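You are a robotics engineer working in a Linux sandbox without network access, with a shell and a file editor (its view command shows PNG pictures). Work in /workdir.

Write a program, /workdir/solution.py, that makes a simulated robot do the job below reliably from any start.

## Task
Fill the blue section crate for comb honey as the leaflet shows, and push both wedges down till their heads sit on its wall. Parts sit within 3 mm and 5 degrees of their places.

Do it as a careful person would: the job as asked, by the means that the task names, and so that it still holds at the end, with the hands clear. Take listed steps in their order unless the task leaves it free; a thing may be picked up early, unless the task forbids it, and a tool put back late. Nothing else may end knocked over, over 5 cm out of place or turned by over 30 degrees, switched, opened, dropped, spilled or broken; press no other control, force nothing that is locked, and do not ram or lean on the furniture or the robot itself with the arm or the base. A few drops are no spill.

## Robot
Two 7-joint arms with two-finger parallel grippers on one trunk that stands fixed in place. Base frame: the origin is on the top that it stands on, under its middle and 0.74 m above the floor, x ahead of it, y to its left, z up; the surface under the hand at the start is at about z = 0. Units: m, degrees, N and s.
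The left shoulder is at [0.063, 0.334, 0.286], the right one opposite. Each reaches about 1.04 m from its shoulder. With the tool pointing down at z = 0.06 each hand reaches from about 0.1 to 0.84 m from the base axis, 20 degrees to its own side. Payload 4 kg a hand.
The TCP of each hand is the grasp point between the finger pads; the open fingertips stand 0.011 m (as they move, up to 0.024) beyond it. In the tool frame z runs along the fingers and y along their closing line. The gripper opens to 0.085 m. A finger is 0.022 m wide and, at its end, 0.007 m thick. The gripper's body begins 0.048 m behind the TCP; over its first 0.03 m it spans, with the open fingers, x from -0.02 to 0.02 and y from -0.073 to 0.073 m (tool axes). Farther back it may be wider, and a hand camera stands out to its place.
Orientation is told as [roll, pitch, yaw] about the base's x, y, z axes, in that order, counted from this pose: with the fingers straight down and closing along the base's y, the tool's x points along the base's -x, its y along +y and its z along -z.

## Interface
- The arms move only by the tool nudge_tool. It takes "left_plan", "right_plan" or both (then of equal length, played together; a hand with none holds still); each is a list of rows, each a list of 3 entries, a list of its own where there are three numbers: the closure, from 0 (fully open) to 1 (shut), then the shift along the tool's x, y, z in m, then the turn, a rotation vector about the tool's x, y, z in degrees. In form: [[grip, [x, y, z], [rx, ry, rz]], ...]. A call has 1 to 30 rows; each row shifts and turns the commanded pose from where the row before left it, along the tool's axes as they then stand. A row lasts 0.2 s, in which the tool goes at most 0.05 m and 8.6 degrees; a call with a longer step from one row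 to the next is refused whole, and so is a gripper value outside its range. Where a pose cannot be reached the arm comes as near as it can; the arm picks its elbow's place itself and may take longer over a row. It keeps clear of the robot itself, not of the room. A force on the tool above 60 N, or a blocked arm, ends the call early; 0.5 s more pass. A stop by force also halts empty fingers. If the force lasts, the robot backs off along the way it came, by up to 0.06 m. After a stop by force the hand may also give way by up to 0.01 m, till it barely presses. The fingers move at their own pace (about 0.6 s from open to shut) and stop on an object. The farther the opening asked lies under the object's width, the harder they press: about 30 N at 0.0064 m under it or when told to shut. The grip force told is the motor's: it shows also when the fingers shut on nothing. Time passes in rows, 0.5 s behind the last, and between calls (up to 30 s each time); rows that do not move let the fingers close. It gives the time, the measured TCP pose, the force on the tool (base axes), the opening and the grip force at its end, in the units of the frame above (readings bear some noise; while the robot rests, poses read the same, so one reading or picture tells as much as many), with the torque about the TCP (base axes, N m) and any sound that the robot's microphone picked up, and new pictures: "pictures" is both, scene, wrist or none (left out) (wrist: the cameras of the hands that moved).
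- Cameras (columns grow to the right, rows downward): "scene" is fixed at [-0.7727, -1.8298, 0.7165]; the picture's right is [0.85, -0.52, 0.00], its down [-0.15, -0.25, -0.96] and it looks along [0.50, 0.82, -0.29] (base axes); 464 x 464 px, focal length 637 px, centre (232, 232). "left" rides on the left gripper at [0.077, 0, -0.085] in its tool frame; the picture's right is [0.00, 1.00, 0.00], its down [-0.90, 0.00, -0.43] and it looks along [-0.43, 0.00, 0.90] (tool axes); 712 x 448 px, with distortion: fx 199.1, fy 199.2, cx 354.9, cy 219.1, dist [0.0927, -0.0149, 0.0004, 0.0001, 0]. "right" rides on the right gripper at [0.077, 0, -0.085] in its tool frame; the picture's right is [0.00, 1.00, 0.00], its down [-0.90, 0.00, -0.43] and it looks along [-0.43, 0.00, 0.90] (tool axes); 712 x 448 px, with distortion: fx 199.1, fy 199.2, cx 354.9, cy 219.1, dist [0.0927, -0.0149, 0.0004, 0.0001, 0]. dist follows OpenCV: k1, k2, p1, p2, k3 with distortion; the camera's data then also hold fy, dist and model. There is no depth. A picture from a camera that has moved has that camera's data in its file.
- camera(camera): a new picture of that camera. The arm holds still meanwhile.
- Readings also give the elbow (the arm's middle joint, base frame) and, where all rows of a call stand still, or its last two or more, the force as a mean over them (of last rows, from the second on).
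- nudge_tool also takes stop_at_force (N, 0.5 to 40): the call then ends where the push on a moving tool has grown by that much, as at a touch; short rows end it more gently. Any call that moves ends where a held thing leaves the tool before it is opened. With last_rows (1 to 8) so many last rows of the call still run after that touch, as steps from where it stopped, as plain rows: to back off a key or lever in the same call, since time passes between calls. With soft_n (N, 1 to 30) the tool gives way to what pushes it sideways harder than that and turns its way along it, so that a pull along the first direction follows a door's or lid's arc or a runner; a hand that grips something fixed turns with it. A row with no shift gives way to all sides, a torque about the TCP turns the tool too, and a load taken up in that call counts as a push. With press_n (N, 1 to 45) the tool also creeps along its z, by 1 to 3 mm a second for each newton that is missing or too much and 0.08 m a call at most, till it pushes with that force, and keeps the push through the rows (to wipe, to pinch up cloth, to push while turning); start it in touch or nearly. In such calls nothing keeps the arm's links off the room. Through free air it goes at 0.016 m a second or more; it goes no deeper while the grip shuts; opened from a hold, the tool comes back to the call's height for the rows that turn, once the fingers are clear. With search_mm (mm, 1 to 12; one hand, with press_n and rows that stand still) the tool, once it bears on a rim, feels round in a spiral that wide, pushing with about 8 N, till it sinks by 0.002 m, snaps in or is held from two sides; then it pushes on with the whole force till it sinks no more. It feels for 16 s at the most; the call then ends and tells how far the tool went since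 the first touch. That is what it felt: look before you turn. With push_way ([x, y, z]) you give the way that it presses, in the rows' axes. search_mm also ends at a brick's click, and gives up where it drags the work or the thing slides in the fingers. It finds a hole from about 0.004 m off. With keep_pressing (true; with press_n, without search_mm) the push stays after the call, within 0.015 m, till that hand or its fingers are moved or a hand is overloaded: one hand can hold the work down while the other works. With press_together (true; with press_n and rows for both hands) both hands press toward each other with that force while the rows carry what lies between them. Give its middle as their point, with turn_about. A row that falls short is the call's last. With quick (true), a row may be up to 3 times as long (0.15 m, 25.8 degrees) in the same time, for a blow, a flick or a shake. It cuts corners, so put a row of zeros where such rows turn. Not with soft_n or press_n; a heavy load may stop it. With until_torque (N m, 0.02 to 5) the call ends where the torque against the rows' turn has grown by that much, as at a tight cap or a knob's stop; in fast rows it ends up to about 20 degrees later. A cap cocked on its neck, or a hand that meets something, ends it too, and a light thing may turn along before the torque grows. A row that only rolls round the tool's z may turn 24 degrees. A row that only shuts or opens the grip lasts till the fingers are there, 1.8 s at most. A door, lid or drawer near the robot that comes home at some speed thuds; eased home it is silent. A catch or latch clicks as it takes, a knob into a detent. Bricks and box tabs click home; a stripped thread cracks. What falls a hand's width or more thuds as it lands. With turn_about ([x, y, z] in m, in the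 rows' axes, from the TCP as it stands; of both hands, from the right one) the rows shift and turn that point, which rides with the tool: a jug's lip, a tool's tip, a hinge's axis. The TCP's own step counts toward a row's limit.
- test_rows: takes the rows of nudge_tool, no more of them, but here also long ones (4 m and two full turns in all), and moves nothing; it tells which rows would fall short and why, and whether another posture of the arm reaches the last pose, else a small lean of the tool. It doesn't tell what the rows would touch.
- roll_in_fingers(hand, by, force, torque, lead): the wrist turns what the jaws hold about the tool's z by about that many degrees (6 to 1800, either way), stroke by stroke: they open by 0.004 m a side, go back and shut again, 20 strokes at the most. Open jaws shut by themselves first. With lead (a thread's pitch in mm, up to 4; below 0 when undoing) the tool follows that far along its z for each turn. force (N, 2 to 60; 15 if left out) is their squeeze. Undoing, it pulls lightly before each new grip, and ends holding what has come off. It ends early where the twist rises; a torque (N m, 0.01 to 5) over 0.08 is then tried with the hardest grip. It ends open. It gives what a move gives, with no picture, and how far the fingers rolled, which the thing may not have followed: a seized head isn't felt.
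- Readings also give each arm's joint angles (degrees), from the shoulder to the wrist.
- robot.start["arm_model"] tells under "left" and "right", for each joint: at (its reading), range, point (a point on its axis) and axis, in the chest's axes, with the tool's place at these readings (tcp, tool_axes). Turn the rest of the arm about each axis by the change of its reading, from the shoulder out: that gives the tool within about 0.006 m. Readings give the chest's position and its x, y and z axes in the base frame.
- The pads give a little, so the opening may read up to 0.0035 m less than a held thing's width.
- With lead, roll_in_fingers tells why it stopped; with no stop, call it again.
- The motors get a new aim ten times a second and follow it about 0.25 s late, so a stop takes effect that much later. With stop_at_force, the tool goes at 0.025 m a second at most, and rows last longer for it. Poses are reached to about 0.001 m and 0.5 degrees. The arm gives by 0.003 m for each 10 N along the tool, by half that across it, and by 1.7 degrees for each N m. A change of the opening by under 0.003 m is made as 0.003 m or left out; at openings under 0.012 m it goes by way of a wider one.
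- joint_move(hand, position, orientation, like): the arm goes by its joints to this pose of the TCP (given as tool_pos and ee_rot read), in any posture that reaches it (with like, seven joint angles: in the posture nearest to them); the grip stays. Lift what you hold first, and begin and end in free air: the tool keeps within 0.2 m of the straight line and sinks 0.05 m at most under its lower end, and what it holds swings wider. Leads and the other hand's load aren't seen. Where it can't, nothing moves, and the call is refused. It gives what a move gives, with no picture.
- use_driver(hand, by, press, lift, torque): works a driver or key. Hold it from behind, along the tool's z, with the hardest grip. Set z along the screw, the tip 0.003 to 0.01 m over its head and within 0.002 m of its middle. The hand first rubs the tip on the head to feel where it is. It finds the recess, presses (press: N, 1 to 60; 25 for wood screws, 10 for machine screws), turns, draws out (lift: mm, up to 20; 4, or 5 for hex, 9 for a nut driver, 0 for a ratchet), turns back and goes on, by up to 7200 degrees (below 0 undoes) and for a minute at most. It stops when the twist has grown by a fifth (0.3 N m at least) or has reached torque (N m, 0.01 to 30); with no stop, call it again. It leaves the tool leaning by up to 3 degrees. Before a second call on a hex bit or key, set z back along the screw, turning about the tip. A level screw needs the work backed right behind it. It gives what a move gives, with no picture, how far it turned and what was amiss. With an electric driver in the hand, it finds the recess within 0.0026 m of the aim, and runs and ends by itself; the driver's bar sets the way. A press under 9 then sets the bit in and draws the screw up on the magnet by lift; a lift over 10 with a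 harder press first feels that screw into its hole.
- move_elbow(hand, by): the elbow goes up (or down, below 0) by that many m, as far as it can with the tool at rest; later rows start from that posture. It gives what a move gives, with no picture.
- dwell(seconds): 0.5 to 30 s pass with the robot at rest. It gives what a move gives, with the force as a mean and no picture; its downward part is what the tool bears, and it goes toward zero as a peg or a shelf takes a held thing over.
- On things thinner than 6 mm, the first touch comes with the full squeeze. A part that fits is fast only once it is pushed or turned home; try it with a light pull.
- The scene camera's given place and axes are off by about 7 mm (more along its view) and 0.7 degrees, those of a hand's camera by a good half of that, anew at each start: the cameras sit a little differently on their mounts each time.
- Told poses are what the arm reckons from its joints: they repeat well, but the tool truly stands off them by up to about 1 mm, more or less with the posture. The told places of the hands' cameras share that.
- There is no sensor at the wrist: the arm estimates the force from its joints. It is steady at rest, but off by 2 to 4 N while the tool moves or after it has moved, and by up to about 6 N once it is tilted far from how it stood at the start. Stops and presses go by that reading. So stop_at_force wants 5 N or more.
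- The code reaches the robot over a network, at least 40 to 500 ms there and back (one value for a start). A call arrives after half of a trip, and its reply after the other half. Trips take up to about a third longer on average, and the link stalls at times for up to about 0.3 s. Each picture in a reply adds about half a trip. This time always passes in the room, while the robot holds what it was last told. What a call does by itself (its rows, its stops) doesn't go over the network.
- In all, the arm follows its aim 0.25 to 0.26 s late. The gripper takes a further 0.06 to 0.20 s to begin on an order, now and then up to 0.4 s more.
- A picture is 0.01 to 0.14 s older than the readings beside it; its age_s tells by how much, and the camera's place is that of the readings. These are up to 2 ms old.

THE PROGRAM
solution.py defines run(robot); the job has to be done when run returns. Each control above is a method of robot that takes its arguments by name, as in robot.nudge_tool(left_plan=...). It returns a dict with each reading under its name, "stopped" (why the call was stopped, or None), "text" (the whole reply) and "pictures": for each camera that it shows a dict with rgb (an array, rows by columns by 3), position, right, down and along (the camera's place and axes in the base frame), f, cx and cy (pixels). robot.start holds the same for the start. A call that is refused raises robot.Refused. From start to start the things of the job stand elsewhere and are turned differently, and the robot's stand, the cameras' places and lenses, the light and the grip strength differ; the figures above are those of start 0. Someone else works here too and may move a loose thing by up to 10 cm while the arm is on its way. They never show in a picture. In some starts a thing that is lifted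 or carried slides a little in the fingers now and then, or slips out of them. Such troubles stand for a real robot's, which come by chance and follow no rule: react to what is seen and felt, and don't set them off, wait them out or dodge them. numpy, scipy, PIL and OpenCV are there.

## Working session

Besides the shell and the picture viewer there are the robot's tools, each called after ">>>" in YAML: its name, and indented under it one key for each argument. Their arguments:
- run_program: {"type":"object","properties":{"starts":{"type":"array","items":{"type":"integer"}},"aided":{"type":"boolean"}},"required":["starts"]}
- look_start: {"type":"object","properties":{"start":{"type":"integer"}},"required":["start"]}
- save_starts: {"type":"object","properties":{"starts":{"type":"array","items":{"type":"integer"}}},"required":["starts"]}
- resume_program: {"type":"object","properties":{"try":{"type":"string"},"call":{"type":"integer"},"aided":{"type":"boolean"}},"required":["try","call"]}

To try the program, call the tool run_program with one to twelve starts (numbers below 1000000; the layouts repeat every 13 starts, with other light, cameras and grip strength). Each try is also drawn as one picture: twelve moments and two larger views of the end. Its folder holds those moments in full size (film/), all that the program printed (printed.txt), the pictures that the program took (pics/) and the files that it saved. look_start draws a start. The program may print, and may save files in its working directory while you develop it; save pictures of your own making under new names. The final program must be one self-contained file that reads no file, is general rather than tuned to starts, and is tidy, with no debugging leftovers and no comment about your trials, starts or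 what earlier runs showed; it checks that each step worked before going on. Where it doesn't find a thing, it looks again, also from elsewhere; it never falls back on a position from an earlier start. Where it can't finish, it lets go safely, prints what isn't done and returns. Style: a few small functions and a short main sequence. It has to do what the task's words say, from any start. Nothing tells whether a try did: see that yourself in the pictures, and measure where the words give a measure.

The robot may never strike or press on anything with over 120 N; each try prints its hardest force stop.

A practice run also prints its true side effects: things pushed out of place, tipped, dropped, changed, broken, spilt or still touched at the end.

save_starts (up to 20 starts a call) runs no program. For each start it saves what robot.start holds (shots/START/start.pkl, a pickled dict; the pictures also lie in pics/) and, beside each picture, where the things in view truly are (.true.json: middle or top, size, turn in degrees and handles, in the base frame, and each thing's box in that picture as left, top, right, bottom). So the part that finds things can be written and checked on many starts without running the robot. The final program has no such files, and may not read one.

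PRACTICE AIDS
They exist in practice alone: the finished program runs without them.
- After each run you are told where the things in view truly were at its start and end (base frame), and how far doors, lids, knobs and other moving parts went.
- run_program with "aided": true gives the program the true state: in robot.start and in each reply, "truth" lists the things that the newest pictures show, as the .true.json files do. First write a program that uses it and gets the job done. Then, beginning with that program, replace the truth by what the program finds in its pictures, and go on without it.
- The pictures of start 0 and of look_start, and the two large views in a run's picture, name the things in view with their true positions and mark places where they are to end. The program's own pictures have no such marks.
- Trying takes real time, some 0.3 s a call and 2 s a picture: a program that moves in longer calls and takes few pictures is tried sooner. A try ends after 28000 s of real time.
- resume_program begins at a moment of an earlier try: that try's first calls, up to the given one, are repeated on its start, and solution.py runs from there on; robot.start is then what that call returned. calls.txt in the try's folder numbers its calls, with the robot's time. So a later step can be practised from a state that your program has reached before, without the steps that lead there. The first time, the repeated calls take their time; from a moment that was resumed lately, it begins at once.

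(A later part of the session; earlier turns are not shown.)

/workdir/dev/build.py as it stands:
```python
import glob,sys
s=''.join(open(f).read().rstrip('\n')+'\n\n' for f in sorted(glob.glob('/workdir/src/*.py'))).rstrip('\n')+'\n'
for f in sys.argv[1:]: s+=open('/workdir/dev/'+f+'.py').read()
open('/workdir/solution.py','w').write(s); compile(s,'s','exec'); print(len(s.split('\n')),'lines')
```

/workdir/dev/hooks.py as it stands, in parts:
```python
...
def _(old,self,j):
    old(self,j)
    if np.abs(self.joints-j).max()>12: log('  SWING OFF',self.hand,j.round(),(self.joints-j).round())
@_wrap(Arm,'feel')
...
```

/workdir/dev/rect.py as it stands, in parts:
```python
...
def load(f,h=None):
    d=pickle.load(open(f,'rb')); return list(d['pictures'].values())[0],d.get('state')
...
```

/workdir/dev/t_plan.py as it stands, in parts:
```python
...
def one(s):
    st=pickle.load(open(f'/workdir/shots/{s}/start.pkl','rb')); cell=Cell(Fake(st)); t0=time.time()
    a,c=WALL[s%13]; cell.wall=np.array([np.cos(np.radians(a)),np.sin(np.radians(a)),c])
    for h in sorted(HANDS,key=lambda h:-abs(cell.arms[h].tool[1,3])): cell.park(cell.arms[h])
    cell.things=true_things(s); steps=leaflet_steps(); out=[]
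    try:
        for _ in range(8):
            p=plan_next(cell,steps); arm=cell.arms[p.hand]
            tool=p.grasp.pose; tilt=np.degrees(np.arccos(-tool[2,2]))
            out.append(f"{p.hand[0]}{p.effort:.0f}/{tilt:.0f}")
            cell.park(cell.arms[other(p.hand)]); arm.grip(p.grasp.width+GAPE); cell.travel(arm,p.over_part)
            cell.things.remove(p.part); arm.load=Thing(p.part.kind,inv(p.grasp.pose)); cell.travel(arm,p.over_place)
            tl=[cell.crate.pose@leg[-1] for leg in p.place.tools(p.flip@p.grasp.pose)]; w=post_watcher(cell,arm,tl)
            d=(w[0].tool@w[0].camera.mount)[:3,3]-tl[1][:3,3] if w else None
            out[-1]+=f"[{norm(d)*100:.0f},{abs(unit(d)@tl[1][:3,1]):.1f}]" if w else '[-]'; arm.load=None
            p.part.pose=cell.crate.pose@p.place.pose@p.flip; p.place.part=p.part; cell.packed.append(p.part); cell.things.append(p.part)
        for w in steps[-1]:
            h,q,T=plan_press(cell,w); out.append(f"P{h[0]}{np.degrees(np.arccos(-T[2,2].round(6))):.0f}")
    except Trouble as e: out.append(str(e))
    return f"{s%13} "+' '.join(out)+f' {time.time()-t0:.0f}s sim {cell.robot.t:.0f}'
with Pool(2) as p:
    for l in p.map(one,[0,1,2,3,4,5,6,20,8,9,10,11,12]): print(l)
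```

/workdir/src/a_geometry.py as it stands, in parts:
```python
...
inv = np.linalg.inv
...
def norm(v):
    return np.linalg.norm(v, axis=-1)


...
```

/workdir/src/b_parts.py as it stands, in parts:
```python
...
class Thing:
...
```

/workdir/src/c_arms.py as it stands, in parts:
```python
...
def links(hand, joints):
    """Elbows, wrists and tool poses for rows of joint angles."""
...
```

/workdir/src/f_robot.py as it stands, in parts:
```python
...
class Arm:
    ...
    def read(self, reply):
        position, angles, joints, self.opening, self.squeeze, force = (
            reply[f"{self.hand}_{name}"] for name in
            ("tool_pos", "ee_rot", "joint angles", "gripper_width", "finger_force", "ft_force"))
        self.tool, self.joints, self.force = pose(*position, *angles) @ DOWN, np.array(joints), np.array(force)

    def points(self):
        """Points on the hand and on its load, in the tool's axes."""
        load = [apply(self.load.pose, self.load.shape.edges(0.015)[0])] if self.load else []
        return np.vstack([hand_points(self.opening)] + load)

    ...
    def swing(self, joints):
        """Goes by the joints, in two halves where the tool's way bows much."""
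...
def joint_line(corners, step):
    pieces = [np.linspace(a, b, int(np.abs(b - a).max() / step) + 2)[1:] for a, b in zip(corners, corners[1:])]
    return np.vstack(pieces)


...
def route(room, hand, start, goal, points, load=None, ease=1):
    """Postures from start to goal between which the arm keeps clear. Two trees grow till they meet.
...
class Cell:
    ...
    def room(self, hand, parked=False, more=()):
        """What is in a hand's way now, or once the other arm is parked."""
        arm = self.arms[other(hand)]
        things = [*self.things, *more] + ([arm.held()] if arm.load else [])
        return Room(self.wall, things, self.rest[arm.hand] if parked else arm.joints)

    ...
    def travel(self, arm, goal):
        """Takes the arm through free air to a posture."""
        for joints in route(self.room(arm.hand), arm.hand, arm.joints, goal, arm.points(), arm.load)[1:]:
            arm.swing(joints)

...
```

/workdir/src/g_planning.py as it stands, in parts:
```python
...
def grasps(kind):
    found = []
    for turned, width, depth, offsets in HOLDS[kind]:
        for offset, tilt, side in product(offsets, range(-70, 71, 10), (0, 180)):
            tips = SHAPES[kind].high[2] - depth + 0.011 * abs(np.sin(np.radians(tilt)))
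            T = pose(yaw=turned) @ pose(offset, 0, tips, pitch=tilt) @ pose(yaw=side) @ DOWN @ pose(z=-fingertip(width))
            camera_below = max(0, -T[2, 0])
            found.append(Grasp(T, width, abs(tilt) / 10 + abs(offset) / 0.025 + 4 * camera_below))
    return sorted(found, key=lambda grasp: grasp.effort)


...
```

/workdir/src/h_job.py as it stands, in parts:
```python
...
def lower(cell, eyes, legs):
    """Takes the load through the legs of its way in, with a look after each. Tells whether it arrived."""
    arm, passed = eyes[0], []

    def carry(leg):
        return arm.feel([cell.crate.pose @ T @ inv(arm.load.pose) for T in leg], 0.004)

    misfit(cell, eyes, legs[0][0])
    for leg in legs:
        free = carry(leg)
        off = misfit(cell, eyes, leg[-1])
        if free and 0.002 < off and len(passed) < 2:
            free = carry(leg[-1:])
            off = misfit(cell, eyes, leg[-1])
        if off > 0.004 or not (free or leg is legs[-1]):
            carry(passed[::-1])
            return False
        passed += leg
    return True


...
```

```bash
cd /workdir; python - <<'EOF'
p='dev/t_plan.py'; s=open(p).read()
s=s.replace("arm.load=Thing(p.part.kind,inv(p.grasp.pose)); cell.travel(arm,p.over_place)",
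"""arm.load=Thing(p.part.kind,inv(p.grasp.pose)); t1=time.time(); cs=route(cell.room(arm.hand),arm.hand,arm.joints,p.over_place,arm.points(),arm.load)
            L=links(arm.hand,joint_line(cs,3))[2]@arm.load.pose; out[-1]+=f"({len(cs)-1},z{L[:,2,3].max()*100:.0f},t{np.degrees(np.arccos(L[:,2,2].clip(-1,1).min())):.0f},e{100*(0.7-c+(L[:,:2,3]@cell.wall[:2]).min()):.0f},{time.time()-t1:.0f}s)"; arm.swing(p.over_place)""")
open(p,'w').write(s)
EOF
OMP_NUM_THREADS=1 python dev/t_plan.py
```

```text
0 r9/20(2,z14,t1,e26,0s)[29,0.6] r13/20(3,z14,t1,e7,1s)[31,0.8] l9/20(3,z14,t0,e16,0s)[36,0.4] r5/0(1,z13,t8,e31,0s)[30,0.6] l4/10(1,z13,t8,e26,0s)[28,0.5] r6/10(1,z14,t1,e33,0s)[27,0.7] r12/50(3,z14,t7,e20,0s)[27,0.9] r4/10(3,z14,t4,e18,0s)[28,1.0] Pr0 Pl0 42s sim 246
1 l5/0(7,z17,t5,e23,10s)[28,0.6] l15/40(5,z17,t2,e15,5s)[-] l12/30(3,z14,t5,e11,1s)[36,0.6] l11/20(3,z14,t8,e24,0s)[30,0.9] r3/0(1,z13,t8,e24,0s)[29,0.9] l2/0(1,z15,t0,e22,0s)[25,0.8] l14/40 no free way for the left arm 84s sim 224
2 l6/10(1,z13,t0,e22,0s)[28,0.4] l8/30(4,z14,t0,e24,0s)[28,0.8] l3/10(2,z13,t0,e11,0s)[30,0.7] r5/30(3,z14,t8,e17,0s)[27,0.7] l3/0(1,z13,t8,e10,0s)[31,0.7] l3/0(1,z14,t0,e17,0s)[28,0.8] l2/10(1,z13,t0,e8,0s)[27,1.0] l0/0(1,z13,t0,e8,0s)[30,0.9] Pl0 Pl0 25s sim 278
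3 l5/0(1,z13,t0,e21,0s)[35,0.5] r15/40(2,z14,t1,e18,0s)[26,0.8] r8/30(2,z13,t0,e25,0s)[31,1.0] l7/30(1,z13,t8,e8,0s)[26,0.8] r6/0(1,z13,t8,e16,0s)[29,0.7] l3/10(1,z15,t0,e20,0s)[30,0.7] r3/10(2,z14,t0,e8,0s)[29,0.9] l0/0(1,z12,t0,e9,0s)[31,0.9] Pr15 Pl0 24s sim 222
4 l7/0(1,z13,t0,e24,0s)[40,0.5] r10/30(1,z13,t0,e19,0s)[31,1.0] r8/30(2,z14,t1,e26,0s)[25,0.9] r5/0(1,z13,t8,e9,0s)[27,0.6] l4/10(1,z13,t8,e10,0s)[26,0.8] l3/10(1,z15,t0,e19,0s)[25,0.5] r3/10(2,z14,t1,e10,0s)[28,1.0] l0/0(1,z12,t0,e13,0s)[30,0.9] Pr0 Pl0 32s sim 218
5 l3/0(3,z14,t0,e9,0s)[32,0.6] l1/0(2,z13,t0,e11,0s)[29,0.8] l1/0(1,z13,t0,e12,0s)[29,0.8] l3/0(3,z14,t8,e4,0s)[28,0.8] l2/0(3,z14,t8,e4,0s)[28,0.8] l1/0(2,z14,t0,e3,0s)[23,0.8] l0/0(4,z14,t2,e2,1s)[27,1.0] l0/0(3,z14,t0,e2,0s)[28,0.9] Pl0 Pl0 14s sim 206
6 l3/0(2,z14,t0,e28,0s)[37,0.5] r6/0(3,z14,t0,e15,0s)[29,0.9] r2/0(2,z13,t0,e12,0s)[29,0.8] r6/10(2,z13,t8,e25,0s)[33,0.7] l4/0(1,z13,t8,e38,0s)[30,0.6] r1/0(1,z14,t0,e38,0s)[32,0.8] l6/0(3,z14,t0,e17,0s)[30,1.0] l5/0(3,z14,t1,e16,1s)[32,0.9] Pl0 Pl0 25s sim 210
7 l3/0(2,z13,t1,e17,0s)[27,0.8] r6/30(2,z14,t5,e22,0s)[30,0.9] l1/0(1,z13,t0,e8,0s)[33,0.8] l3/0(4,z15,t8,e5,0s)[28,0.8] l3/0(2,z13,t8,e7,0s)[28,0.8] l2/0(1,z15,t0,e23,0s)[27,0.8] l3/10(3,z14,t3,e10,0s)[27,0.9] l1/0(4,z14,t1,e7,0s)[28,1.0] Pl0 Pl0 16s sim 222
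8 l3/0(1,z12,t0,e24,0s)[28,0.5] l12/20(3,z14,t1,e15,1s)[29,0.8] l5/20(2,z13,t0,e28,0s)[30,0.8] r7/30(1,z13,t8,e15,0s)[27,0.8] l3/0(1,z13,t8,e8,0s)[32,0.8] l2/0(2,z15,t0,e18,0s)[28,0.8] l2/20(2,z13,t1,e6,0s)[27,1.0] l0/0(1,z13,t0,e7,0s)[27,1.0] Pl0 Pl0 23s sim 314
9 l3/0(2,z14,t0,e20,0s)[38,0.7] r8/30(2,z13,t0,e25,0s)[27,0.9] r4/10(2,z13,t1,e15,0s)[30,0.9] l7/40(4,z15,t8,e18,0s)[29,1.0] r4/10(2,z13,t8,e9,0s)[29,1.0] l3/0(1,z14,t0,e21,0s)[27,1.0] l4/30(3,z14,t5,e17,0s)[27,0.8] l1/0(1,z12,t0,e15,0s)[26,0.8] Pl0 Pl0 23s sim 210
10 l4/10(3,z13,t1,e20,0s)[27,0.8] l7/30(4,z14,t0,e18,0s)[39,1.0] l5/20(2,z13,t0,e15,0s)[28,0.9] l12/20(3,z14,t8,e17,1s)[34,1.0] l3/0(2,z14,t8,e6,0s)[29,1.0] l2/0(2,z14,t0,e20,0s)[27,0.8] l2/0(1,z13,t0,e16,0s)[31,0.8] l1/0(1,z12,t0,e13,0s)[36,0.7] Pl0 Pl0 27s sim 322
11 l8/20(3,z14,t1,e17,0s)[27,0.6] r7/20(1,z12,t3,e7,0s)[30,0.4] r2/10(1,z12,t0,e22,0s)[31,0.8] r5/0(4,z14,t8,e17,0s)[32,0.8] r2/0(1,z13,t8,e7,0s)[34,0.7] l5/0(3,z15,t0,e15,0s)[28,0.8] l2/10(1,z12,t0,e11,0s)[27,1.0] l1/0(3,z14,t1,e10,0s)[31,0.9] Pr0 Pr0 29s sim 194
12 r3/0(4,z14,t3,e23,3s)[37,1.0] r5/30(1,z12,t0,e10,0s)[28,0.9] r4/20(1,z13,t0,e31,0s)[28,1.0] r11/30(3,z14,t8,e6,0s)[34,0.9] r7/20(1,z13,t8,e20,0s)[30,0.9] r3/10(2,z14,t0,e30,0s)[24,1.0] r6/30(3,z14,t2,e12,0s)[27,0.7] r1/0(2,z14,t0,e12,0s)[27,0.5] Pr0 Pr15 38s sim 294
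```

```bash
cd /workdir; cat > dev/t_one.py <<'EOF'
exec(open('/workdir/dev/t_plan.py').read().split('with Pool')[0].replace("except Trouble as e: out.append(str(e))","except Trouble as e:\n        import traceback; traceback.print_exc(); out.append(str(e)); pickle.dump((cell.wall,[(t.kind,t.pose) for t in cell.things],{h:a.joints for h,a in cell.arms.items()},p.over_part,p.over_place,p.grasp.pose,p.hand,cell.rest),open('/tmp/case.pkl','wb'))"))
print(one(int(sys.argv[1])))
EOF
OMP_NUM_THREADS=1 python dev/t_one.py 1; python - <<'EOF'
import pickle,numpy as np
np.set_printoptions(precision=3,suppress=True)
d=pickle.load(open('/tmp/case.pkl','rb')); print(d[0]); print([(k,p[:3,3]) for k,p in d[1]]); print(d[2:])
EOF
```

```text
1 l5/0(7,z17,t5,e23,9s)[28,0.6] l15/40(5,z17,t2,e15,5s)[-] l12/30(3,z14,t5,e11,1s)[36,0.6] l11/20(3,z14,t8,e24,0s)[30,0.9] r3/0(1,z13,t8,e24,0s)[29,0.9] l2/0(1,z15,t0,e22,0s)[25,0.8] l14/40 no free way for the left arm 79s sim 224
[1.   0.   0.59]
[('crate', array([0.162, 0.058, 0.   ])), ('wedge', array([ 0.028, -0.147,  0.01 ])), ('wedge', array([ 0.002, -0.212,  0.01 ])), ('separator', array([0.173, 0.058, 0.013])), ('section', array([0.199, 0.113, 0.005])), ('section', array([0.199, 0.004, 0.005])), ('section', array([0.147, 0.004, 0.005])), ('section', array([0.147, 0.113, 0.005])), ('follower', array([0.118, 0.058, 0.005]))]
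({'left': array([ 80.099,  -0.833,  -0.   , 115.69 ,   0.   ,  65.142,   9.901]), 'right': array([-90.   ,  -1.254,  -0.   , 101.681,  -0.   ,  79.573,  -0.   ])}, array([147.702,  49.698,  54.075,  84.28 ,   2.022,  57.172, -86.336]), array([ 130.3  ,   12.625,   -0.   ,  132.573,   32.196,   66.938,
       -151.764]), array([[ 0.   ,  1.   ,  0.   , -0.   ],
       [ 0.766, -0.   ,  0.643, -0.015],
       [ 0.643, -0.   , -0.766,  0.081],
       [ 0.   ,  0.   ,  0.   ,  1.   ]]), 'left', {'left': array([-90.   ,  -1.254,  -0.   , 101.681,  -0.   ,  79.573,   0.   ]), 'right': array([-90.   ,  -1.254,  -0.   , 101.681,  -0.   ,  79.573,  -0.   ])})Traceback (most recent call last):
  File "<string>", line 15, in one
  File "/workdir/src/f_robot.py", line 201, in travel
    for joints in route(self.room(arm.hand), arm.hand, arm.joints, goal, arm.points(), arm.load)[1:]:
                  ~~~~~^^^^^^^^^^^^^^^^^^^^^^^^^^^^^^^^^^^^^^^^^^^^^^^^^^^^^^^^^^^^^^^^^^^^^^^^^
  File "/workdir/src/f_robot.py", line 154, in route
    raise Trouble(f"no free way for the {hand} arm")
Trouble: no free way for the left arm
```

```bash
cd /workdir; python - <<'EOF'
p='src/g_planning.py'; s=open(p).read()
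s=s.replace("for offset, tilt, side in product(offsets, range(-70, 71, 10), (0, 180)):","for offset, tilt, side, deep in product(offsets, range(-70, 71, 10), (0, 180), (depth, 0.018)):")
s=s.replace("high[2] - depth + 0.011","high[2] - deep + 0.011")
s=s.replace("abs(offset) / 0.025 + 4 * camera_below))","abs(offset) / 0.025 + 4 * camera_below + 3 * (deep < depth)))")
open(p,'w').write(s)
p='src/h_job.py'; s=open(p).read()
s=s.replace("if off > 0.004 or not (free or leg is legs[-1]):","if off > (0.007 if leg is legs[-1] and arm.load.kind == \"wedge\" else 0.004) or not (free or leg is legs[-1]):")
open(p,'w').write(s)
p='dev/hooks.py'; s=open(p).read()
s=s.replace("if np.abs(self.joints-j).max()>12:","if norm(links(self.hand,self.joints)[0]-links(self.hand,j)[0])[0]>0.03:")
open(p,'w').write(s)
EOF
OMP_NUM_THREADS=1 python dev/t_one.py 1; python dev/build.py hooks
```

```text
1 l5/0(7,z17,t5,e23,9s)[28,0.6] l15/40(5,z17,t2,e15,5s)[-] l12/30(3,z14,t5,e11,1s)[36,0.6] l11/20(3,z14,t8,e24,0s)[30,0.9] r3/0(1,z13,t8,e24,0s)[29,0.9] l2/0(1,z15,t0,e22,0s)[25,0.8] l11/0(3,z17,t2,e13,2s)[28,0.9] l3/0(1,z12,t0,e15,0s)[27,0.8] Pr0 Pl0 86s sim 270
1284 lines
```

>>> run_program:
  starts: [13,14,15,16,17,18,19,33,21,22,23,24]
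  aided: true

```text
start 13: the program ran to its end; ended at 718 s after 433 calls; force stops 0; side effects: none; picture: runs/014_start13/film.png
truly, at the start (base frame, m): section crate middle [0.216, -0.371, 0.038], turned 90.0 degrees; slotted separator middle [0.239, -0.697, 0.047], turned -80.0 degrees; honey section middle [0.01, -0.211, 0.054], turned -78.0 degrees; honey section middle [0.095, -0.151, 0.054], turned -90.0 degrees; honey section middle [0.192, -0.138, 0.054], turned -95.0 degrees; honey section middle [0.284, -0.156, 0.054], turned -74.0 degrees; follower board middle [0.288, -0.688, 0.078], turned -80.0 degrees; wedge middle [0.123, -0.543, 0.051], turned -93.0 degrees; wedge middle [0.119, -0.612, 0.051], turned -93.0 degrees; wedge rack middle [0.119, -0.577, 0.03], turned -93.0 degrees; board rack middle [0.263, -0.693, 0.021], turned -80.0 degrees
truly, at the end (base frame, m): section crate middle [0.215, -0.373, 0.038], turned 91.0 degrees; slotted separator middle [0.204, -0.373, 0.051], turned -89.0 degrees; honey section middle [0.178, -0.428, 0.059], turned 91.0 degrees; honey section middle [0.229, -0.32, 0.059], turned -89.0 degrees; honey section middle [0.178, -0.318, 0.059], turned -89.0 degrees; honey section middle [0.23, -0.428, 0.059], turned -90.0 degrees; follower board middle [0.259, -0.372, 0.073], turned -90.0 degrees; wedge middle [0.274, -0.307, 0.064], turned 91.0 degrees; wedge middle [0.275, -0.437, 0.064], turned 91.0 degrees; section crate leaflet middle [0.483, -0.357, 0.133], turned -82.0 degrees; wedge rack middle [0.119, -0.577, 0.03], turned -93.0 degrees; board rack middle [0.263, -0.693, 0.021], turned -80.0 degrees
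truly, parts that move: yellow fittings box lid flap turns from 90 (shut) to 0 (open) degrees: 0 at the start, 0 to 0 on the way, 0 at the end; yellow fittings box right lid wing turns from 90 (shut) to 0 (open) degrees: 0 at the start, 0 to 0 on the way, 0 at the end; yellow fittings box lid turns from 90 (shut) to 0 (open) degrees: 0 at the start, 0 to 0 on the way, 0 at the end

start 14: the program ran to its end; ended at 105 s after 38 calls; force stops 1, the hardest at 60 N; side effects: sc leaflet is still touched; picture: runs/014_start14/film.png
truly, at the start (base frame, m): section crate middle [0.162, 0.058, 0.038], turned -90.0 degrees; slotted separator middle [0.18, -0.211, 0.047], turned -74.0 degrees; honey section middle [0.217, 0.392, 0.054], turned 63.0 degrees; honey section middle [0.04, 0.224, 0.054], turned -6.0 degrees; honey section middle [0.23, 0.269, 0.054], turned 8.0 degrees; honey section middle [-0.001, 0.095, 0.054], turned -6.0 degrees; follower board middle [0.229, -0.198, 0.078], turned -74.0 degrees; wedge middle [0.028, -0.147, 0.051], turned -112.0 degrees; wedge middle [0.002, -0.212, 0.051], turned -112.0 degrees; section crate leaflet middle [0.424, 0.104, 0.133], turned -85.0 degrees
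truly, at the end (base frame, m): section crate middle [0.143, 0.059, 0.038], turned -99.0 degrees; slotted separator middle [0.12, -0.222, 0.047], turned -89.0 degrees; honey section middle [0.217, 0.392, 0.054], turned 63.0 degrees; honey section middle [0.04, 0.224, 0.054], turned -6.0 degrees; honey section middle [0.23, 0.269, 0.054], turned 8.0 degrees; honey section middle [-0.001, 0.095, 0.054], turned -6.0 degrees; follower board middle [0.17, -0.221, 0.078], turned -89.0 degrees; wedge middle [0.028, -0.147, 0.051], turned -112.0 degrees; wedge middle [0.002, -0.212, 0.051], turned -112.0 degrees; section crate leaflet middle [0.297, -0.256, 0.133], turned -90.0 degrees; yellow fittings box left lid wing middle [0.014, -0.652, 0.002], turned to 0.0 degrees (shut 90.0, open 0.0); yellow fittings box lid middle [0.115, -0.655, 0.002], turned to 0.0 degrees (shut 90.0, open 0.0); yellow fittings box lid flap middle [0.115, -0.565, 0.002], turned to 0.0 degrees (shut 90.0, open 0.0); board rack middle [0.145, -0.221, 0.021], turned -89.0 degrees; yellow fittings box back wall middle [0.115, -0.751, 0.002], turned to -0.0 degrees (shut 90.0, open 0.0); yellow fittings box left back ear middle [0.004, -0.751, 0.002], turned to 0.0 degrees (shut 90.0, open 0.0)
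truly, parts that move: yellow fittings box right lid wing turns from 90 (shut) to 0 (open) degrees: 0 at the start, 0 to 0 on the way, 0 at the end; yellow fittings box left lid wing turns from 90 (shut) to 0 (open) degrees: 0 at the start, 0 to 0 on the way, 0 at the end; yellow fittings box lid turns from 90 (shut) to 0 (open) degrees: 0 at the start, 0 to 0 on the way, 0 at the end; yellow fittings box lid flap turns from 90 (shut) to 0 (open) degrees: 0 at the start, 0 to 0 on the way, 0 at the end; yellow fittings box back wall turns from 90 (shut) to 0 (open) degrees: -0 at the start, -0 to -0 on the way, -0 at the end; yellow fittings box left back ear turns from 90 (shut) to 0 (open) degrees: 0 at the start, 0 to 0 on the way, 0 at the end; yellow fittings box right back ear turns from 90 (shut) to 0 (open) degrees: 0 at the start, 0 to 0 on the way, 0 at the end
Not done: the left arm stopped short: stopped (left hand): the force on the tool passed its limit at 60 N (the readings are from after the stop); the commanded pose is now the measured one

start 15: the program ran to its end; ended at 893 s after 461 calls; force stops 0; side effects: none; picture: runs/014_start15/film.png
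truly, at the start (base frame, m): section crate middle [0.215, 0.462, 0.038], turned 91.0 degrees; slotted separator middle [0.178, 0.804, 0.047], turned 86.0 degrees; honey section middle [0.344, 0.485, 0.054], turned -107.0 degrees; honey section middle [0.35, 0.272, 0.054], turned -47.0 degrees; honey section middle [0.196, 0.231, 0.054], turned 89.0 degrees; honey section middle [0.054, 0.167, 0.054], turned -30.0 degrees; follower board middle [0.128, 0.807, 0.078], turned 86.0 degrees; wedge middle [0.366, 0.649, 0.051], turned 86.0 degrees; wedge middle [0.371, 0.718, 0.051], turned 86.0 degrees; wedge rack middle [0.371, 0.683, 0.03], turned 86.0 degrees; scrap tray middle [0.275, -0.105, 0.015], turned 90.0 degrees; board rack middle [0.153, 0.805, 0.021], turned 86.0 degrees
truly, at the end (base frame, m): section crate middle [0.213, 0.462, 0.038], turned 90.0 degrees; slotted separator middle [0.202, 0.463, 0.051], turned 90.0 degrees; honey section middle [0.176, 0.516, 0.059], turned -90.0 degrees; honey section middle [0.228, 0.515, 0.059], turned -90.0 degrees; honey section middle [0.228, 0.407, 0.059], turned 90.0 degrees; honey section middle [0.176, 0.407, 0.059], turned 90.0 degrees; follower board middle [0.257, 0.463, 0.073], turned 90.0 degrees; wedge middle [0.272, 0.397, 0.064], turned 90.0 degrees; wedge middle [0.273, 0.527, 0.064], turned 91.0 degrees; wedge rack middle [0.37, 0.683, 0.03], turned 86.0 degrees; board rack middle [0.154, 0.805, 0.021], turned 86.0 degrees; section crate leaflet middle [-0.068, 0.608, 0.133], turned 96.0 degrees; new disc middle [0.205, -0.575, 0.009], turned 160.0 degrees; cracked disc middle [0.335, -0.575, 0.009], turned 50.0 degrees
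truly, parts that move: yellow fittings box lid flap turns from 90 (shut) to 0 (open) degrees: 0 at the start, 0 to 0 on the way, 0 at the end; yellow fittings box right lid wing turns from 90 (shut) to 0 (open) degrees: 0 at the start, 0 to 0 on the way, 0 at the end; yellow fittings box lid turns from 90 (shut) to 0 (open) degrees: 0 at the start, 0 to 0 on the way, 0 at the end; yellow fittings box left lid wing turns from 90 (shut) to 0 (open) degrees: 0 at the start, 0 to 0 on the way, 0 at the end

start 16: the program ran to its end; ended at 688 s after 414 calls; force stops 0; side effects: none; picture: runs/014_start16/film.png
truly, at the start (base frame, m): section crate middle [0.201, -0.294, 0.038], turned 88.0 degrees; slotted separator middle [0.228, -0.003, 0.047], turned 81.0 degrees; honey section middle [0.108, -0.637, 0.054], turned -72.0 degrees; honey section middle [0.293, -0.519, 0.054], turned 173.0 degrees; honey section middle [0.373, -0.312, 0.054], turned 42.0 degrees; honey section middle [0.049, -0.482, 0.054], turned -82.0 degrees; follower board middle [0.178, 0.005, 0.078], turned 81.0 degrees; wedge middle [0.373, -0.078, 0.051], turned 91.0 degrees; wedge middle [0.372, -0.008, 0.051], turned 91.0 degrees; wedge rack middle [0.375, -0.043, 0.03], turned 91.0 degrees; scrap tray middle [0.275, -0.905, 0.015], turned 90.0 degrees; board rack middle [0.203, 0.001, 0.021], turned 81.0 degrees
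truly, at the end (base frame, m): section crate middle [0.203, -0.293, 0.038], turned 88.0 degrees; slotted separator middle [0.192, -0.293, 0.051], turned 88.0 degrees; honey section middle [0.216, -0.349, 0.059], turned -92.0 degrees; honey section middle [0.164, -0.346, 0.059], turned 88.0 degrees; honey section middle [0.22, -0.24, 0.059], turned 88.0 degrees; honey section middle [0.168, -0.237, 0.059], turned 88.0 degrees; follower board middle [0.247, -0.294, 0.073], turned 88.0 degrees; wedge middle [0.265, -0.23, 0.064], turned 88.0 degrees; wedge middle [0.26, -0.36, 0.064], turned 88.0 degrees; wedge rack middle [0.375, -0.043, 0.03], turned 91.0 degrees; board rack middle [0.197, 0.003, 0.021], turned 78.0 degrees; section crate leaflet middle [-0.113, -0.347, 0.133], turned 89.0 degrees
truly, parts that move: yellow fittings box left back ear turns from 90 (shut) to 0 (open) degrees: 0 at the start, 0 to 0 on the way, 0 at the end; yellow fittings box left side turns from 90 (shut) to 0 (open) degrees: 0 at the start, 0 to 0 on the way, 0 at the end; yellow fittings box left lid wing turns from 90 (shut) to 0 (open) degrees: 0 at the start, 0 to 0 on the way, 0 at the end; yellow fittings box back wall turns from 90 (shut) to 0 (open) degrees: -0 at the start, -0 to -0 on the way, -0 at the end; yellow fittings box left front ear turns from 90 (shut) to 0 (open) degrees: -0 at the start, -0 to -0 on the way, -0 at the end; yellow fittings box right side turns from 90 (shut) to 0 (open) degrees: 0 at the start, 0 to 0 on the way, 0 at the end; yellow fittings box right front ear turns from 90 (shut) to 0 (open) degrees: -0 at the start, -0 to -0 on the way, -0 at the end; yellow fittings box front wall turns from 90 (shut) to 0 (open) degrees: -0 at the start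, -0 to -0 on the way, -0 at the end

start 17: the program ran to its end; ended at 76 s after 34 calls; force stops 0; side effects: none; picture: runs/014_start17/film.png
truly, at the start (base frame, m): section crate middle [0.207, -0.338, 0.038], turned 93.0 degrees; slotted separator middle [0.18, -0.062, 0.047], turned 71.0 degrees; honey section middle [0.372, -0.55, 0.054], turned 75.0 degrees; honey section middle [0.362, -0.285, 0.054], turned -43.0 degrees; honey section middle [0.21, -0.562, 0.054], turned 3.0 degrees; honey section middle [0.067, -0.468, 0.054], turned 73.0 degrees; follower board middle [0.132, -0.046, 0.078], turned 71.0 degrees; wedge middle [0.319, -0.106, 0.051], turned 58.0 degrees; wedge middle [0.355, -0.046, 0.051], turned 58.0 degrees; wedge rack middle [0.339, -0.077, 0.03], turned 58.0 degrees
truly, at the end (base frame, m): section crate middle [0.207, -0.338, 0.038], turned 93.0 degrees; slotted separator middle [0.18, -0.062, 0.047], turned 71.0 degrees; honey section middle [0.372, -0.55, 0.054], turned 75.0 degrees; honey section middle [0.362, -0.285, 0.054], turned -43.0 degrees; honey section middle [0.21, -0.562, 0.054], turned 3.0 degrees; honey section middle [0.067, -0.468, 0.054], turned 73.0 degrees; follower board middle [0.132, -0.046, 0.078], turned 71.0 degrees; wedge middle [0.319, -0.106, 0.051], turned 58.0 degrees; wedge middle [0.355, -0.046, 0.051], turned 58.0 degrees; fittings box leaflet middle [-0.094, 0.55, 0.133], turned 90.0 degrees; yellow fittings box right side middle [0.124, 0.602, 0.002], turned to 0.0 degrees (shut 90.0, open 0.0); yellow fittings box right back ear middle [0.125, 0.501, 0.002], turned to 0.0 degrees (shut 90.0, open 0.0); yellow fittings box middle [0.235, 0.602, 0.002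], turned 180.0 degrees; yellow fittings box front wall middle [0.235, 0.702, 0.002], turned to -0.0 degrees (shut 90.0, open 0.0); yellow fittings box inner wall middle [0.235, 0.757, 0.002], turned to 0.0 degrees (shut 90.0, open 0.0); yellow fittings box back wall middle [0.235, 0.501, 0.002], turned to -0.0 degrees (shut 90.0, open 0.0)
truly, parts that move: yellow fittings box left back ear turns from 90 (shut) to 0 (open) degrees: 0 at the start, 0 to 0 on the way, 0 at the end; yellow fittings box left side turns from 90 (shut) to 0 (open) degrees: 0 at the start, 0 to 0 on the way, 0 at the end; yellow fittings box left lid wing turns from 90 (shut) to 0 (open) degrees: 0 at the start, 0 to 0 on the way, 0 at the end; yellow fittings box left front ear turns from 90 (shut) to 0 (open) degrees: -0 at the start, -0 to -0 on the way, -0 at the end; yellow fittings box back wall turns from 90 (shut) to 0 (open) degrees: -0 at the start, -0 to -0 on the way, -0 at the end; yellow fittings box right side turns from 90 (shut) to 0 (open) degrees: 0 at the start, 0 to 0 on the way, 0 at the end; yellow fittings box right back ear turns from 90 (shut) to 0 (open) degrees: 0 at the start, 0 to 0 on the way, 0 at the end; yellow fittings box front wall turns from 90 (shut) to 0 (open) degrees: -0 at the start, -0 to -0 on the way, -0 at the end
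Not done: can't find the section

start 18: the program crashed; ended at 428 s after 267 calls; force stops 0; side effects: sc section is still touched; picture: runs/014_start18/film.png
truly, at the start (base frame, m): section crate middle [0.587, 0.178, 0.038], turned 44.0 degrees; slotted separator middle [0.628, 0.498, 0.047], turned 59.0 degrees; honey section middle [0.418, -0.05, 0.054], turned 71.0 degrees; honey section middle [0.351, 0.063, 0.054], turned -137.0 degrees; honey section middle [0.385, 0.25, 0.054], turned 70.0 degrees; honey section middle [0.508, 0.347, 0.054], turned 131.0 degrees; follower board middle [0.585, 0.523, 0.078], turned 59.0 degrees; wedge middle [0.635, 0.372, 0.051], turned 30.0 degrees; wedge middle [0.696, 0.408, 0.051], turned 30.0 degrees; section crate leaflet middle [0.332, 0.579, 0.133], turned 47.0 degrees; board rack middle [0.606, 0.51, 0.021], turned 59.0 degrees; wedge rack middle [0.667, 0.388, 0.03], turned 30.0 degrees
truly, at the end (base frame, m): section crate middle [0.589, 0.177, 0.038], turned 44.0 degrees; slotted separator middle [0.582, 0.185, 0.051], turned 44.0 degrees; honey section middle [0.639, 0.203, 0.059], turned 44.0 degrees; honey section middle [0.602, 0.242, 0.059], turned -136.0 degrees; honey section middle [0.523, 0.165, 0.059], turned 44.0 degrees; honey section middle [0.571, 0.105, 0.178], turned 44.0 degrees; follower board middle [0.585, 0.523, 0.078], turned 59.0 degrees; wedge middle [0.635, 0.372, 0.051], turned 30.0 degrees; wedge middle [0.696, 0.408, 0.051], turned 30.0 degrees; wedge rack middle [0.667, 0.388, 0.03], turned 30.0 degrees
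truly, parts that move: yellow fittings box lid flap turns from 90 (shut) to 0 (open) degrees: 0 at the start, 0 to 0 on the way, 0 at the end; yellow fittings box lid turns from 90 (shut) to 0 (open) degrees: 0 at the start, 0 to 0 on the way, 0 at the end
Traceback (most recent call last):
  File "solution.py", line 1217, in run
    insert(cell, plan, beside=count > 0)
    ~~~~~~^^^^^^^^^^^^^^^^^^^^^^^^^^^^^^
  File "solution.py", line 1175, in insert
    if not any(lower(cell, eyes, legs) for _ in range(3)):
           ~~~^^^^^^^^^^^^^^^^^^^^^^^^^^^^^^^^^^^^^^^^^^^
  File "solution.py", line 1175, in <genexpr>
    if not any(lower(cell, eyes, legs) for _ in range(3)):
               ~~~~~^^^^^^^^^^^^^^^^^^
  File "solution.py", line 1163, in lower
    carry(passed[::-1])
    ~~~~~^^^^^^^^^^^^^^
  File "solution.py", line 1153, in carry
    return arm.feel([cell.crate.pose @ T @ inv(arm.load.pose) for T in leg], 0.004)
           ~~~~~~~~^^^^^^^^^^^^^^^^^^^^^^^^^^^^^^^^^^^^^^^^^^^^^^^^^^^^^^^^^^^^^^^^
  File "solution.py", line 1232, in <lambda>
    else: old=getattr(owner,name); setattr(owner,name,lambda *a,**k:f(old,*a,**k))
                                                                    ~^^^^^^^^^^^^
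  File "solution.py", line 1264, in _
    r=old(self,goal,*a,**k); log('  feel',r,'off',_md(between(goal[-1],self.tool)),'F',self.force); return r
                                                              ~~~~^^^^
IndexError: list index out of range

start 19: the program ran to its end; ended at 564 s after 321 calls; force stops 0; side effects: none; picture: runs/014_start19/film.png
truly, at the start (base frame, m): section crate middle [0.267, 0.078, 0.038], turned 112.0 degrees; slotted separator middle [0.261, -0.186, 0.047], turned -104.0 degrees; honey section middle [0.087, 0.209, 0.054], turned 35.0 degrees; honey section middle [0.062, 0.108, 0.054], turned -170.0 degrees; honey section middle [0.191, 0.349, 0.054], turned -53.0 degrees; honey section middle [0.322, 0.332, 0.054], turned -155.0 degrees; follower board middle [0.31, -0.199, 0.078], turned -104.0 degrees; wedge middle [0.105, 0.013, 0.051], turned -96.0 degrees; wedge middle [0.099, -0.057, 0.051], turned -96.0 degrees; section crate leaflet middle [0.52, 0.054, 0.133], turned -89.0 degrees; board rack middle [0.285, -0.192, 0.021], turned -104.0 degrees; wedge rack middle [0.1, -0.022, 0.03], turned -96.0 degrees
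truly, at the end (base frame, m): section crate middle [0.268, 0.076, 0.038], turned 113.0 degrees; slotted separator middle [0.258, 0.073, 0.051], turned -68.0 degrees; honey section middle [0.256, 0.012, 0.059], turned -67.0 degrees; honey section middle [0.214, 0.111, 0.059], turned 113.0 degrees; honey section middle [0.261, 0.133, 0.059], turned -67.0 degrees; honey section middle [0.303, 0.031, 0.059], turned 112.0 degrees; follower board middle [0.309, 0.093, 0.073], turned -67.0 degrees; wedge middle [0.105, 0.013, 0.051], turned -96.0 degrees; wedge middle [0.099, -0.057, 0.051], turned -96.0 degrees; wedge rack middle [0.1, -0.022, 0.03], turned -96.0 degrees; board rack middle [0.285, -0.192, 0.021], turned -104.0 degrees; yellow fittings box left lid wing middle [0.065, -0.602, 0.002], turned to 0.0 degrees (shut 90.0, open 0.0); yellow fittings box left back ear middle [0.055, -0.701, 0.002], turned to 0.0 degrees (shut 90.0, open 0.0); yellow fittings box lid middle [0.165, -0.605, 0.002], turned to 0.0 degrees (shut 90.0, open 0.0); yellow fittings box back wall middle [0.165, -0.701, 0.002], turned to -0.0 degrees (shut 90.0, open 0.0); yellow fittings box lid flap middle [0.165, -0.514, 0.002], turned to 0.0 degrees (shut 90.0, open 0.0)
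truly, parts that move: yellow fittings box right lid wing turns from 90 (shut) to 0 (open) degrees: 0 at the start, 0 to 0 on the way, 0 at the end; yellow fittings box lid flap turns from 90 (shut) to 0 (open) degrees: 0 at the start, 0 to 0 on the way, 0 at the end; yellow fittings box right back ear turns from 90 (shut) to 0 (open) degrees: 0 at the start, 0 to 0 on the way, 0 at the end; yellow fittings box lid turns from 90 (shut) to 0 (open) degrees: 0 at the start, 0 to 0 on the way, 0 at the end; yellow fittings box left lid wing turns from 90 (shut) to 0 (open) degrees: 0 at the start, 0 to 0 on the way, 0 at the end; yellow fittings box left back ear turns from 90 (shut) to 0 (open) degrees: 0 at the start, 0 to 0 on the way, 0 at the end; yellow fittings box back wall turns from 90 (shut) to 0 (open) degrees: -0 at the start, -0 to -0 on the way, -0 at the end; yellow fittings box left side turns from 90 (shut) to 0 (open) degrees: 0 at the start, 0 to 0 on the way, 0 at the end
Not done: the wedge isn't where it was

start 33: the program ran to its end; ended at 10 s after 3 calls; force stops 0; side effects: none; picture: runs/014_start33/film.png
truly, at the start (base frame, m): section crate middle [0.451, 0.285, 0.038], turned -119.0 degrees; slotted separator middle [0.72, 0.464, 0.047], turned 55.0 degrees; honey section middle [0.137, 0.226, 0.054], turned -43.0 degrees; honey section middle [0.609, 0.194, 0.054], turned 104.0 degrees; honey section middle [0.366, -0.06, 0.054], turned 129.0 degrees; honey section middle [0.526, 0.08, 0.054], turned 124.0 degrees; follower board middle [0.679, 0.493, 0.078], turned 55.0 degrees; wedge middle [0.711, 0.287, 0.051], turned 66.0 degrees; wedge middle [0.739, 0.351, 0.051], turned 66.0 degrees; section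 crate leaflet middle [0.384, 0.588, 0.133], turned 43.0 degrees
truly, at the end (base frame, m): section crate middle [0.451, 0.285, 0.038], turned -119.0 degrees; slotted separator middle [0.72, 0.464, 0.047], turned 55.0 degrees; honey section middle [0.137, 0.226, 0.054], turned -43.0 degrees; honey section middle [0.609, 0.194, 0.054], turned 104.0 degrees; honey section middle [0.366, -0.06, 0.054], turned 129.0 degrees; honey section middle [0.526, 0.08, 0.054], turned 124.0 degrees; follower board middle [0.679, 0.493, 0.078], turned 55.0 degrees; wedge middle [0.711, 0.287, 0.051], turned 66.0 degrees; wedge middle [0.739, 0.351, 0.051], turned 66.0 degrees; cracked disc middle [-0.169, -0.573, 0.009], turned 5.0 degrees; section crate leaflet middle [0.384, 0.588, 0.133], turned 43.0 degrees
Not done: no free way for the left arm

start 21: the program ran to its end; ended at 71 s after 35 calls; force stops 0; side effects: none; picture: runs/014_start21/film.png
truly, at the start (base frame, m): section crate middle [0.167, 0.547, 0.038], turned 86.0 degrees; slotted separator middle [0.137, 0.801, 0.047], turned 90.0 degrees; honey section middle [0.326, 0.46, 0.054], turned -67.0 degrees; honey section middle [0.255, 0.283, 0.054], turned 81.0 degrees; honey section middle [0.009, 0.49, 0.054], turned 91.0 degrees; follower board middle [0.087, 0.801, 0.078], turned 90.0 degrees; wedge middle [0.339, 0.685, 0.051], turned 90.0 degrees; wedge middle [0.34, 0.755, 0.051], turned 90.0 degrees; board rack middle [0.112, 0.801, 0.021], turned 90.0 degrees; wedge rack middle [0.341, 0.72, 0.03], turned 90.0 degrees; scrap tray middle [0.225, -0.055, 0.015], turned 90.0 degrees
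truly, at the end (base frame, m): section crate middle [0.167, 0.547, 0.038], turned 86.0 degrees; slotted separator middle [0.137, 0.801, 0.047], turned 90.0 degrees; honey section middle [0.326, 0.46, 0.054], turned -67.0 degrees; honey section middle [0.255, 0.283, 0.054], turned 81.0 degrees; honey section middle [0.013, 0.204, 0.054], turned 90.0 degrees; honey section middle [0.009, 0.49, 0.054], turned 91.0 degrees; follower board middle [0.087, 0.801, 0.078], turned 90.0 degrees; wedge middle [0.339, 0.685, 0.051], turned 90.0 degrees; wedge middle [0.34, 0.755, 0.051], turned 90.0 degrees; section crate leaflet middle [-0.159, 0.593, 0.133], turned 88.0 degrees; new disc middle [0.155, -0.525, 0.009], turned 160.0 degrees; board rack middle [0.112, 0.801, 0.021], turned 90.0 degrees; cracked disc middle [0.285, -0.525, 0.009], turned 50.0 degrees; wedge rack middle [0.341, 0.72, 0.03], turned 90.0 degrees
Not done: can't find the follower

start 22: the program ran to its end; ended at 541 s after 300 calls; force stops 0; side effects: sc follower is still touched; picture: runs/014_start22/film.png
truly, at the start (base frame, m): section crate middle [0.248, -0.282, 0.038], turned -173.0 degrees; slotted separator middle [0.168, -0.041, 0.047], turned 87.0 degrees; honey section middle [0.363, -0.463, 0.054], turned 96.0 degrees; honey section middle [0.069, -0.461, 0.054], turned 45.0 degrees; honey section middle [0.269, -0.461, 0.054], turned 69.0 degrees; honey section middle [0.083, -0.575, 0.054], turned 160.0 degrees; follower board middle [0.118, -0.038, 0.078], turned 87.0 degrees; wedge middle [0.282, -0.138, 0.051], turned 100.0 degrees; wedge middle [0.27, -0.069, 0.051], turned 100.0 degrees; wedge rack middle [0.278, -0.104, 0.03], turned 100.0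 degrees
truly, at the end (base frame, m): section crate middle [0.248, -0.28, 0.038], turned -174.0 degrees; slotted separator middle [0.25, -0.291, 0.051], turned 6.0 degrees; honey section middle [0.301, -0.259, 0.059], turned -174.0 degrees; honey section middle [0.198, -0.323, 0.059], turned -174.0 degrees; honey section middle [0.192, -0.27, 0.059], turned -173.0 degrees; honey section middle [0.307, -0.31, 0.059], turned -174.0 degrees; follower board middle [0.239, -0.227, 0.195], turned -173.0 degrees; wedge middle [0.282, -0.138, 0.051], turned 100.0 degrees; wedge middle [0.27, -0.069, 0.051], turned 100.0 degrees; wedge rack middle [0.278, -0.104, 0.03], turned 100.0 degrees; board rack middle [0.143, -0.039, 0.021], turned 87.0 degrees; section crate leaflet middle [-0.115, -0.384, 0.133], turned 85.0 degrees
truly, parts that move: yellow fittings box left back ear turns from 90 (shut) to 0 (open) degrees: 0 at the start, 0 to 0 on the way, 0 at the end; yellow fittings box left side turns from 90 (shut) to 0 (open) degrees: 0 at the start, 0 to 0 on the way, 0 at the end; yellow fittings box left lid wing turns from 90 (shut) to 0 (open) degrees: 0 at the start, 0 to 0 on the way, 0 at the end; yellow fittings box back wall turns from 90 (shut) to 0 (open) degrees: -0 at the start, -0 to -0 on the way, -0 at the end; yellow fittings box lid turns from 90 (shut) to 0 (open) degrees: 0 at the start, 0 to 0 on the way, 0 at the end; yellow fittings box right side turns from 90 (shut) to 0 (open) degrees: 0 at the start, 0 to 0 on the way, 0 at the end; yellow fittings box right lid wing turns from 90 (shut) to 0 (open) degrees: 0 at the start, 0 to 0 on the way, 0 at the end; yellow fittings box right front ear turns from 90 (shut) to 0 (open) degrees: -0 at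 the start, -0 to -0 on the way, -0 at the end
Not done: the crate isn't where it was

start 23: the program ran to its end; ended at 735 s after 448 calls; force stops 0; side effects: none; picture: runs/014_start23/film.png
truly, at the start (base frame, m): section crate middle [0.197, 0.516, 0.038], turned 176.0 degrees; slotted separator middle [0.113, 0.74, 0.047], turned 112.0 degrees; honey section middle [0.338, 0.195, 0.054], turned 90.0 degrees; honey section middle [0.161, 0.224, 0.054], turned 98.0 degrees; honey section middle [0.22, 0.379, 0.054], turned 19.0 degrees; honey section middle [0.028, 0.215, 0.054], turned -141.0 degrees; follower board middle [0.067, 0.722, 0.078], turned 112.0 degrees; wedge middle [0.264, 0.685, 0.051], turned 106.0 degrees; wedge middle [0.244, 0.752, 0.051], turned 106.0 degrees; scrap tray middle [0.225, -0.155, 0.015], turned 90.0 degrees; wedge rack middle [0.256, 0.719, 0.03], turned 106.0 degrees
truly, at the end (base frame, m): section crate middle [0.198, 0.517, 0.038], turned 176.0 degrees; slotted separator middle [0.197, 0.506, 0.051], turned 176.0 degrees; honey section middle [0.254, 0.527, 0.059], turned 176.0 degrees; honey section middle [0.14, 0.484, 0.059], turned 176.0 degrees; honey section middle [0.249, 0.476, 0.059], turned -4.0 degrees; honey section middle [0.144, 0.535, 0.059], turned -4.0 degrees; follower board middle [0.201, 0.56, 0.073], turned -4.0 degrees; wedge middle [0.267, 0.571, 0.064], turned 175.0 degrees; wedge middle [0.137, 0.581, 0.064], turned 176.0 degrees; board rack middle [0.09, 0.731, 0.021], turned 112.0 degrees; wedge rack middle [0.256, 0.719, 0.03], turned 106.0 degrees; new disc middle [0.155, -0.625, 0.009], turned 160.0 degrees; section crate leaflet middle [-0.155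, 0.403, 0.133], turned 94.0 degrees; cracked disc middle [0.285, -0.625, 0.009], turned 50.0 degrees
truly, parts that move: yellow fittings box lid flap turns from 90 (shut) to 0 (open) degrees: 0 at the start, 0 to 0 on the way, 0 at the end; yellow fittings box left lid wing turns from 90 (shut) to 0 (open) degrees: 0 at the start, 0 to 0 on the way, 0 at the end; yellow fittings box lid turns from 90 (shut) to 0 (open) degrees: 0 at the start, 0 to 0 on the way, 0 at the end; yellow fittings box right lid wing turns from 90 (shut) to 0 (open) degrees: 0 at the start, 0 to 0 on the way, 0 at the end

start 24: the program ran to its end; ended at 660 s after 414 calls; force stops 0; side effects: none; picture: runs/014_start24/film.png
truly, at the start (base frame, m): section crate middle [0.223, 0.246, 0.038], turned 87.0 degrees; slotted separator middle [0.238, 0.569, 0.047], turned 105.0 degrees; honey section middle [0.396, 0.171, 0.054], turned 99.0 degrees; honey section middle [0.229, 0.026, 0.054], turned 105.0 degrees; honey section middle [0.389, 0.331, 0.054], turned 22.0 degrees; honey section middle [0.077, 0.192, 0.054], turned -54.0 degrees; follower board middle [0.19, 0.556, 0.078], turned 105.0 degrees; wedge middle [0.344, 0.434, 0.051], turned 89.0 degrees; wedge middle [0.345, 0.504, 0.051], turned 89.0 degrees; wedge rack middle [0.347, 0.469, 0.03], turned 89.0 degrees; board rack middle [0.214, 0.563, 0.021], turned 105.0 degrees; scrap tray middle [0.275, -0.305, 0.015], turned 90.0 degrees
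truly, at the end (base frame, m): section crate middle [0.225, 0.245, 0.038], turned 87.0 degrees; slotted separator middle [0.214, 0.246, 0.051], turned -93.0 degrees; honey section middle [0.236, 0.19, 0.059], turned 87.0 degrees; honey section middle [0.185, 0.194, 0.059], turned 87.0 degrees; honey section middle [0.191, 0.302, 0.059], turned 87.0 degrees; honey section middle [0.242, 0.299, 0.059], turned -93.0 degrees; follower board middle [0.268, 0.243, 0.073], turned 87.0 degrees; wedge middle [0.288, 0.306, 0.064], turned 87.0 degrees; wedge middle [0.28, 0.176, 0.064], turned 87.0 degrees; wedge rack middle [0.347, 0.469, 0.03], turned 89.0 degrees; board rack middle [0.214, 0.562, 0.021], turned 105.0 degrees; section crate leaflet middle [-0.103, 0.283, 0.133], turned 88.0 degrees
truly, parts that move: yellow fittings box lid flap turns from 90 (shut) to 0 (open) degrees: 0 at the start, 0 to 0 on the way, 0 at the end
```

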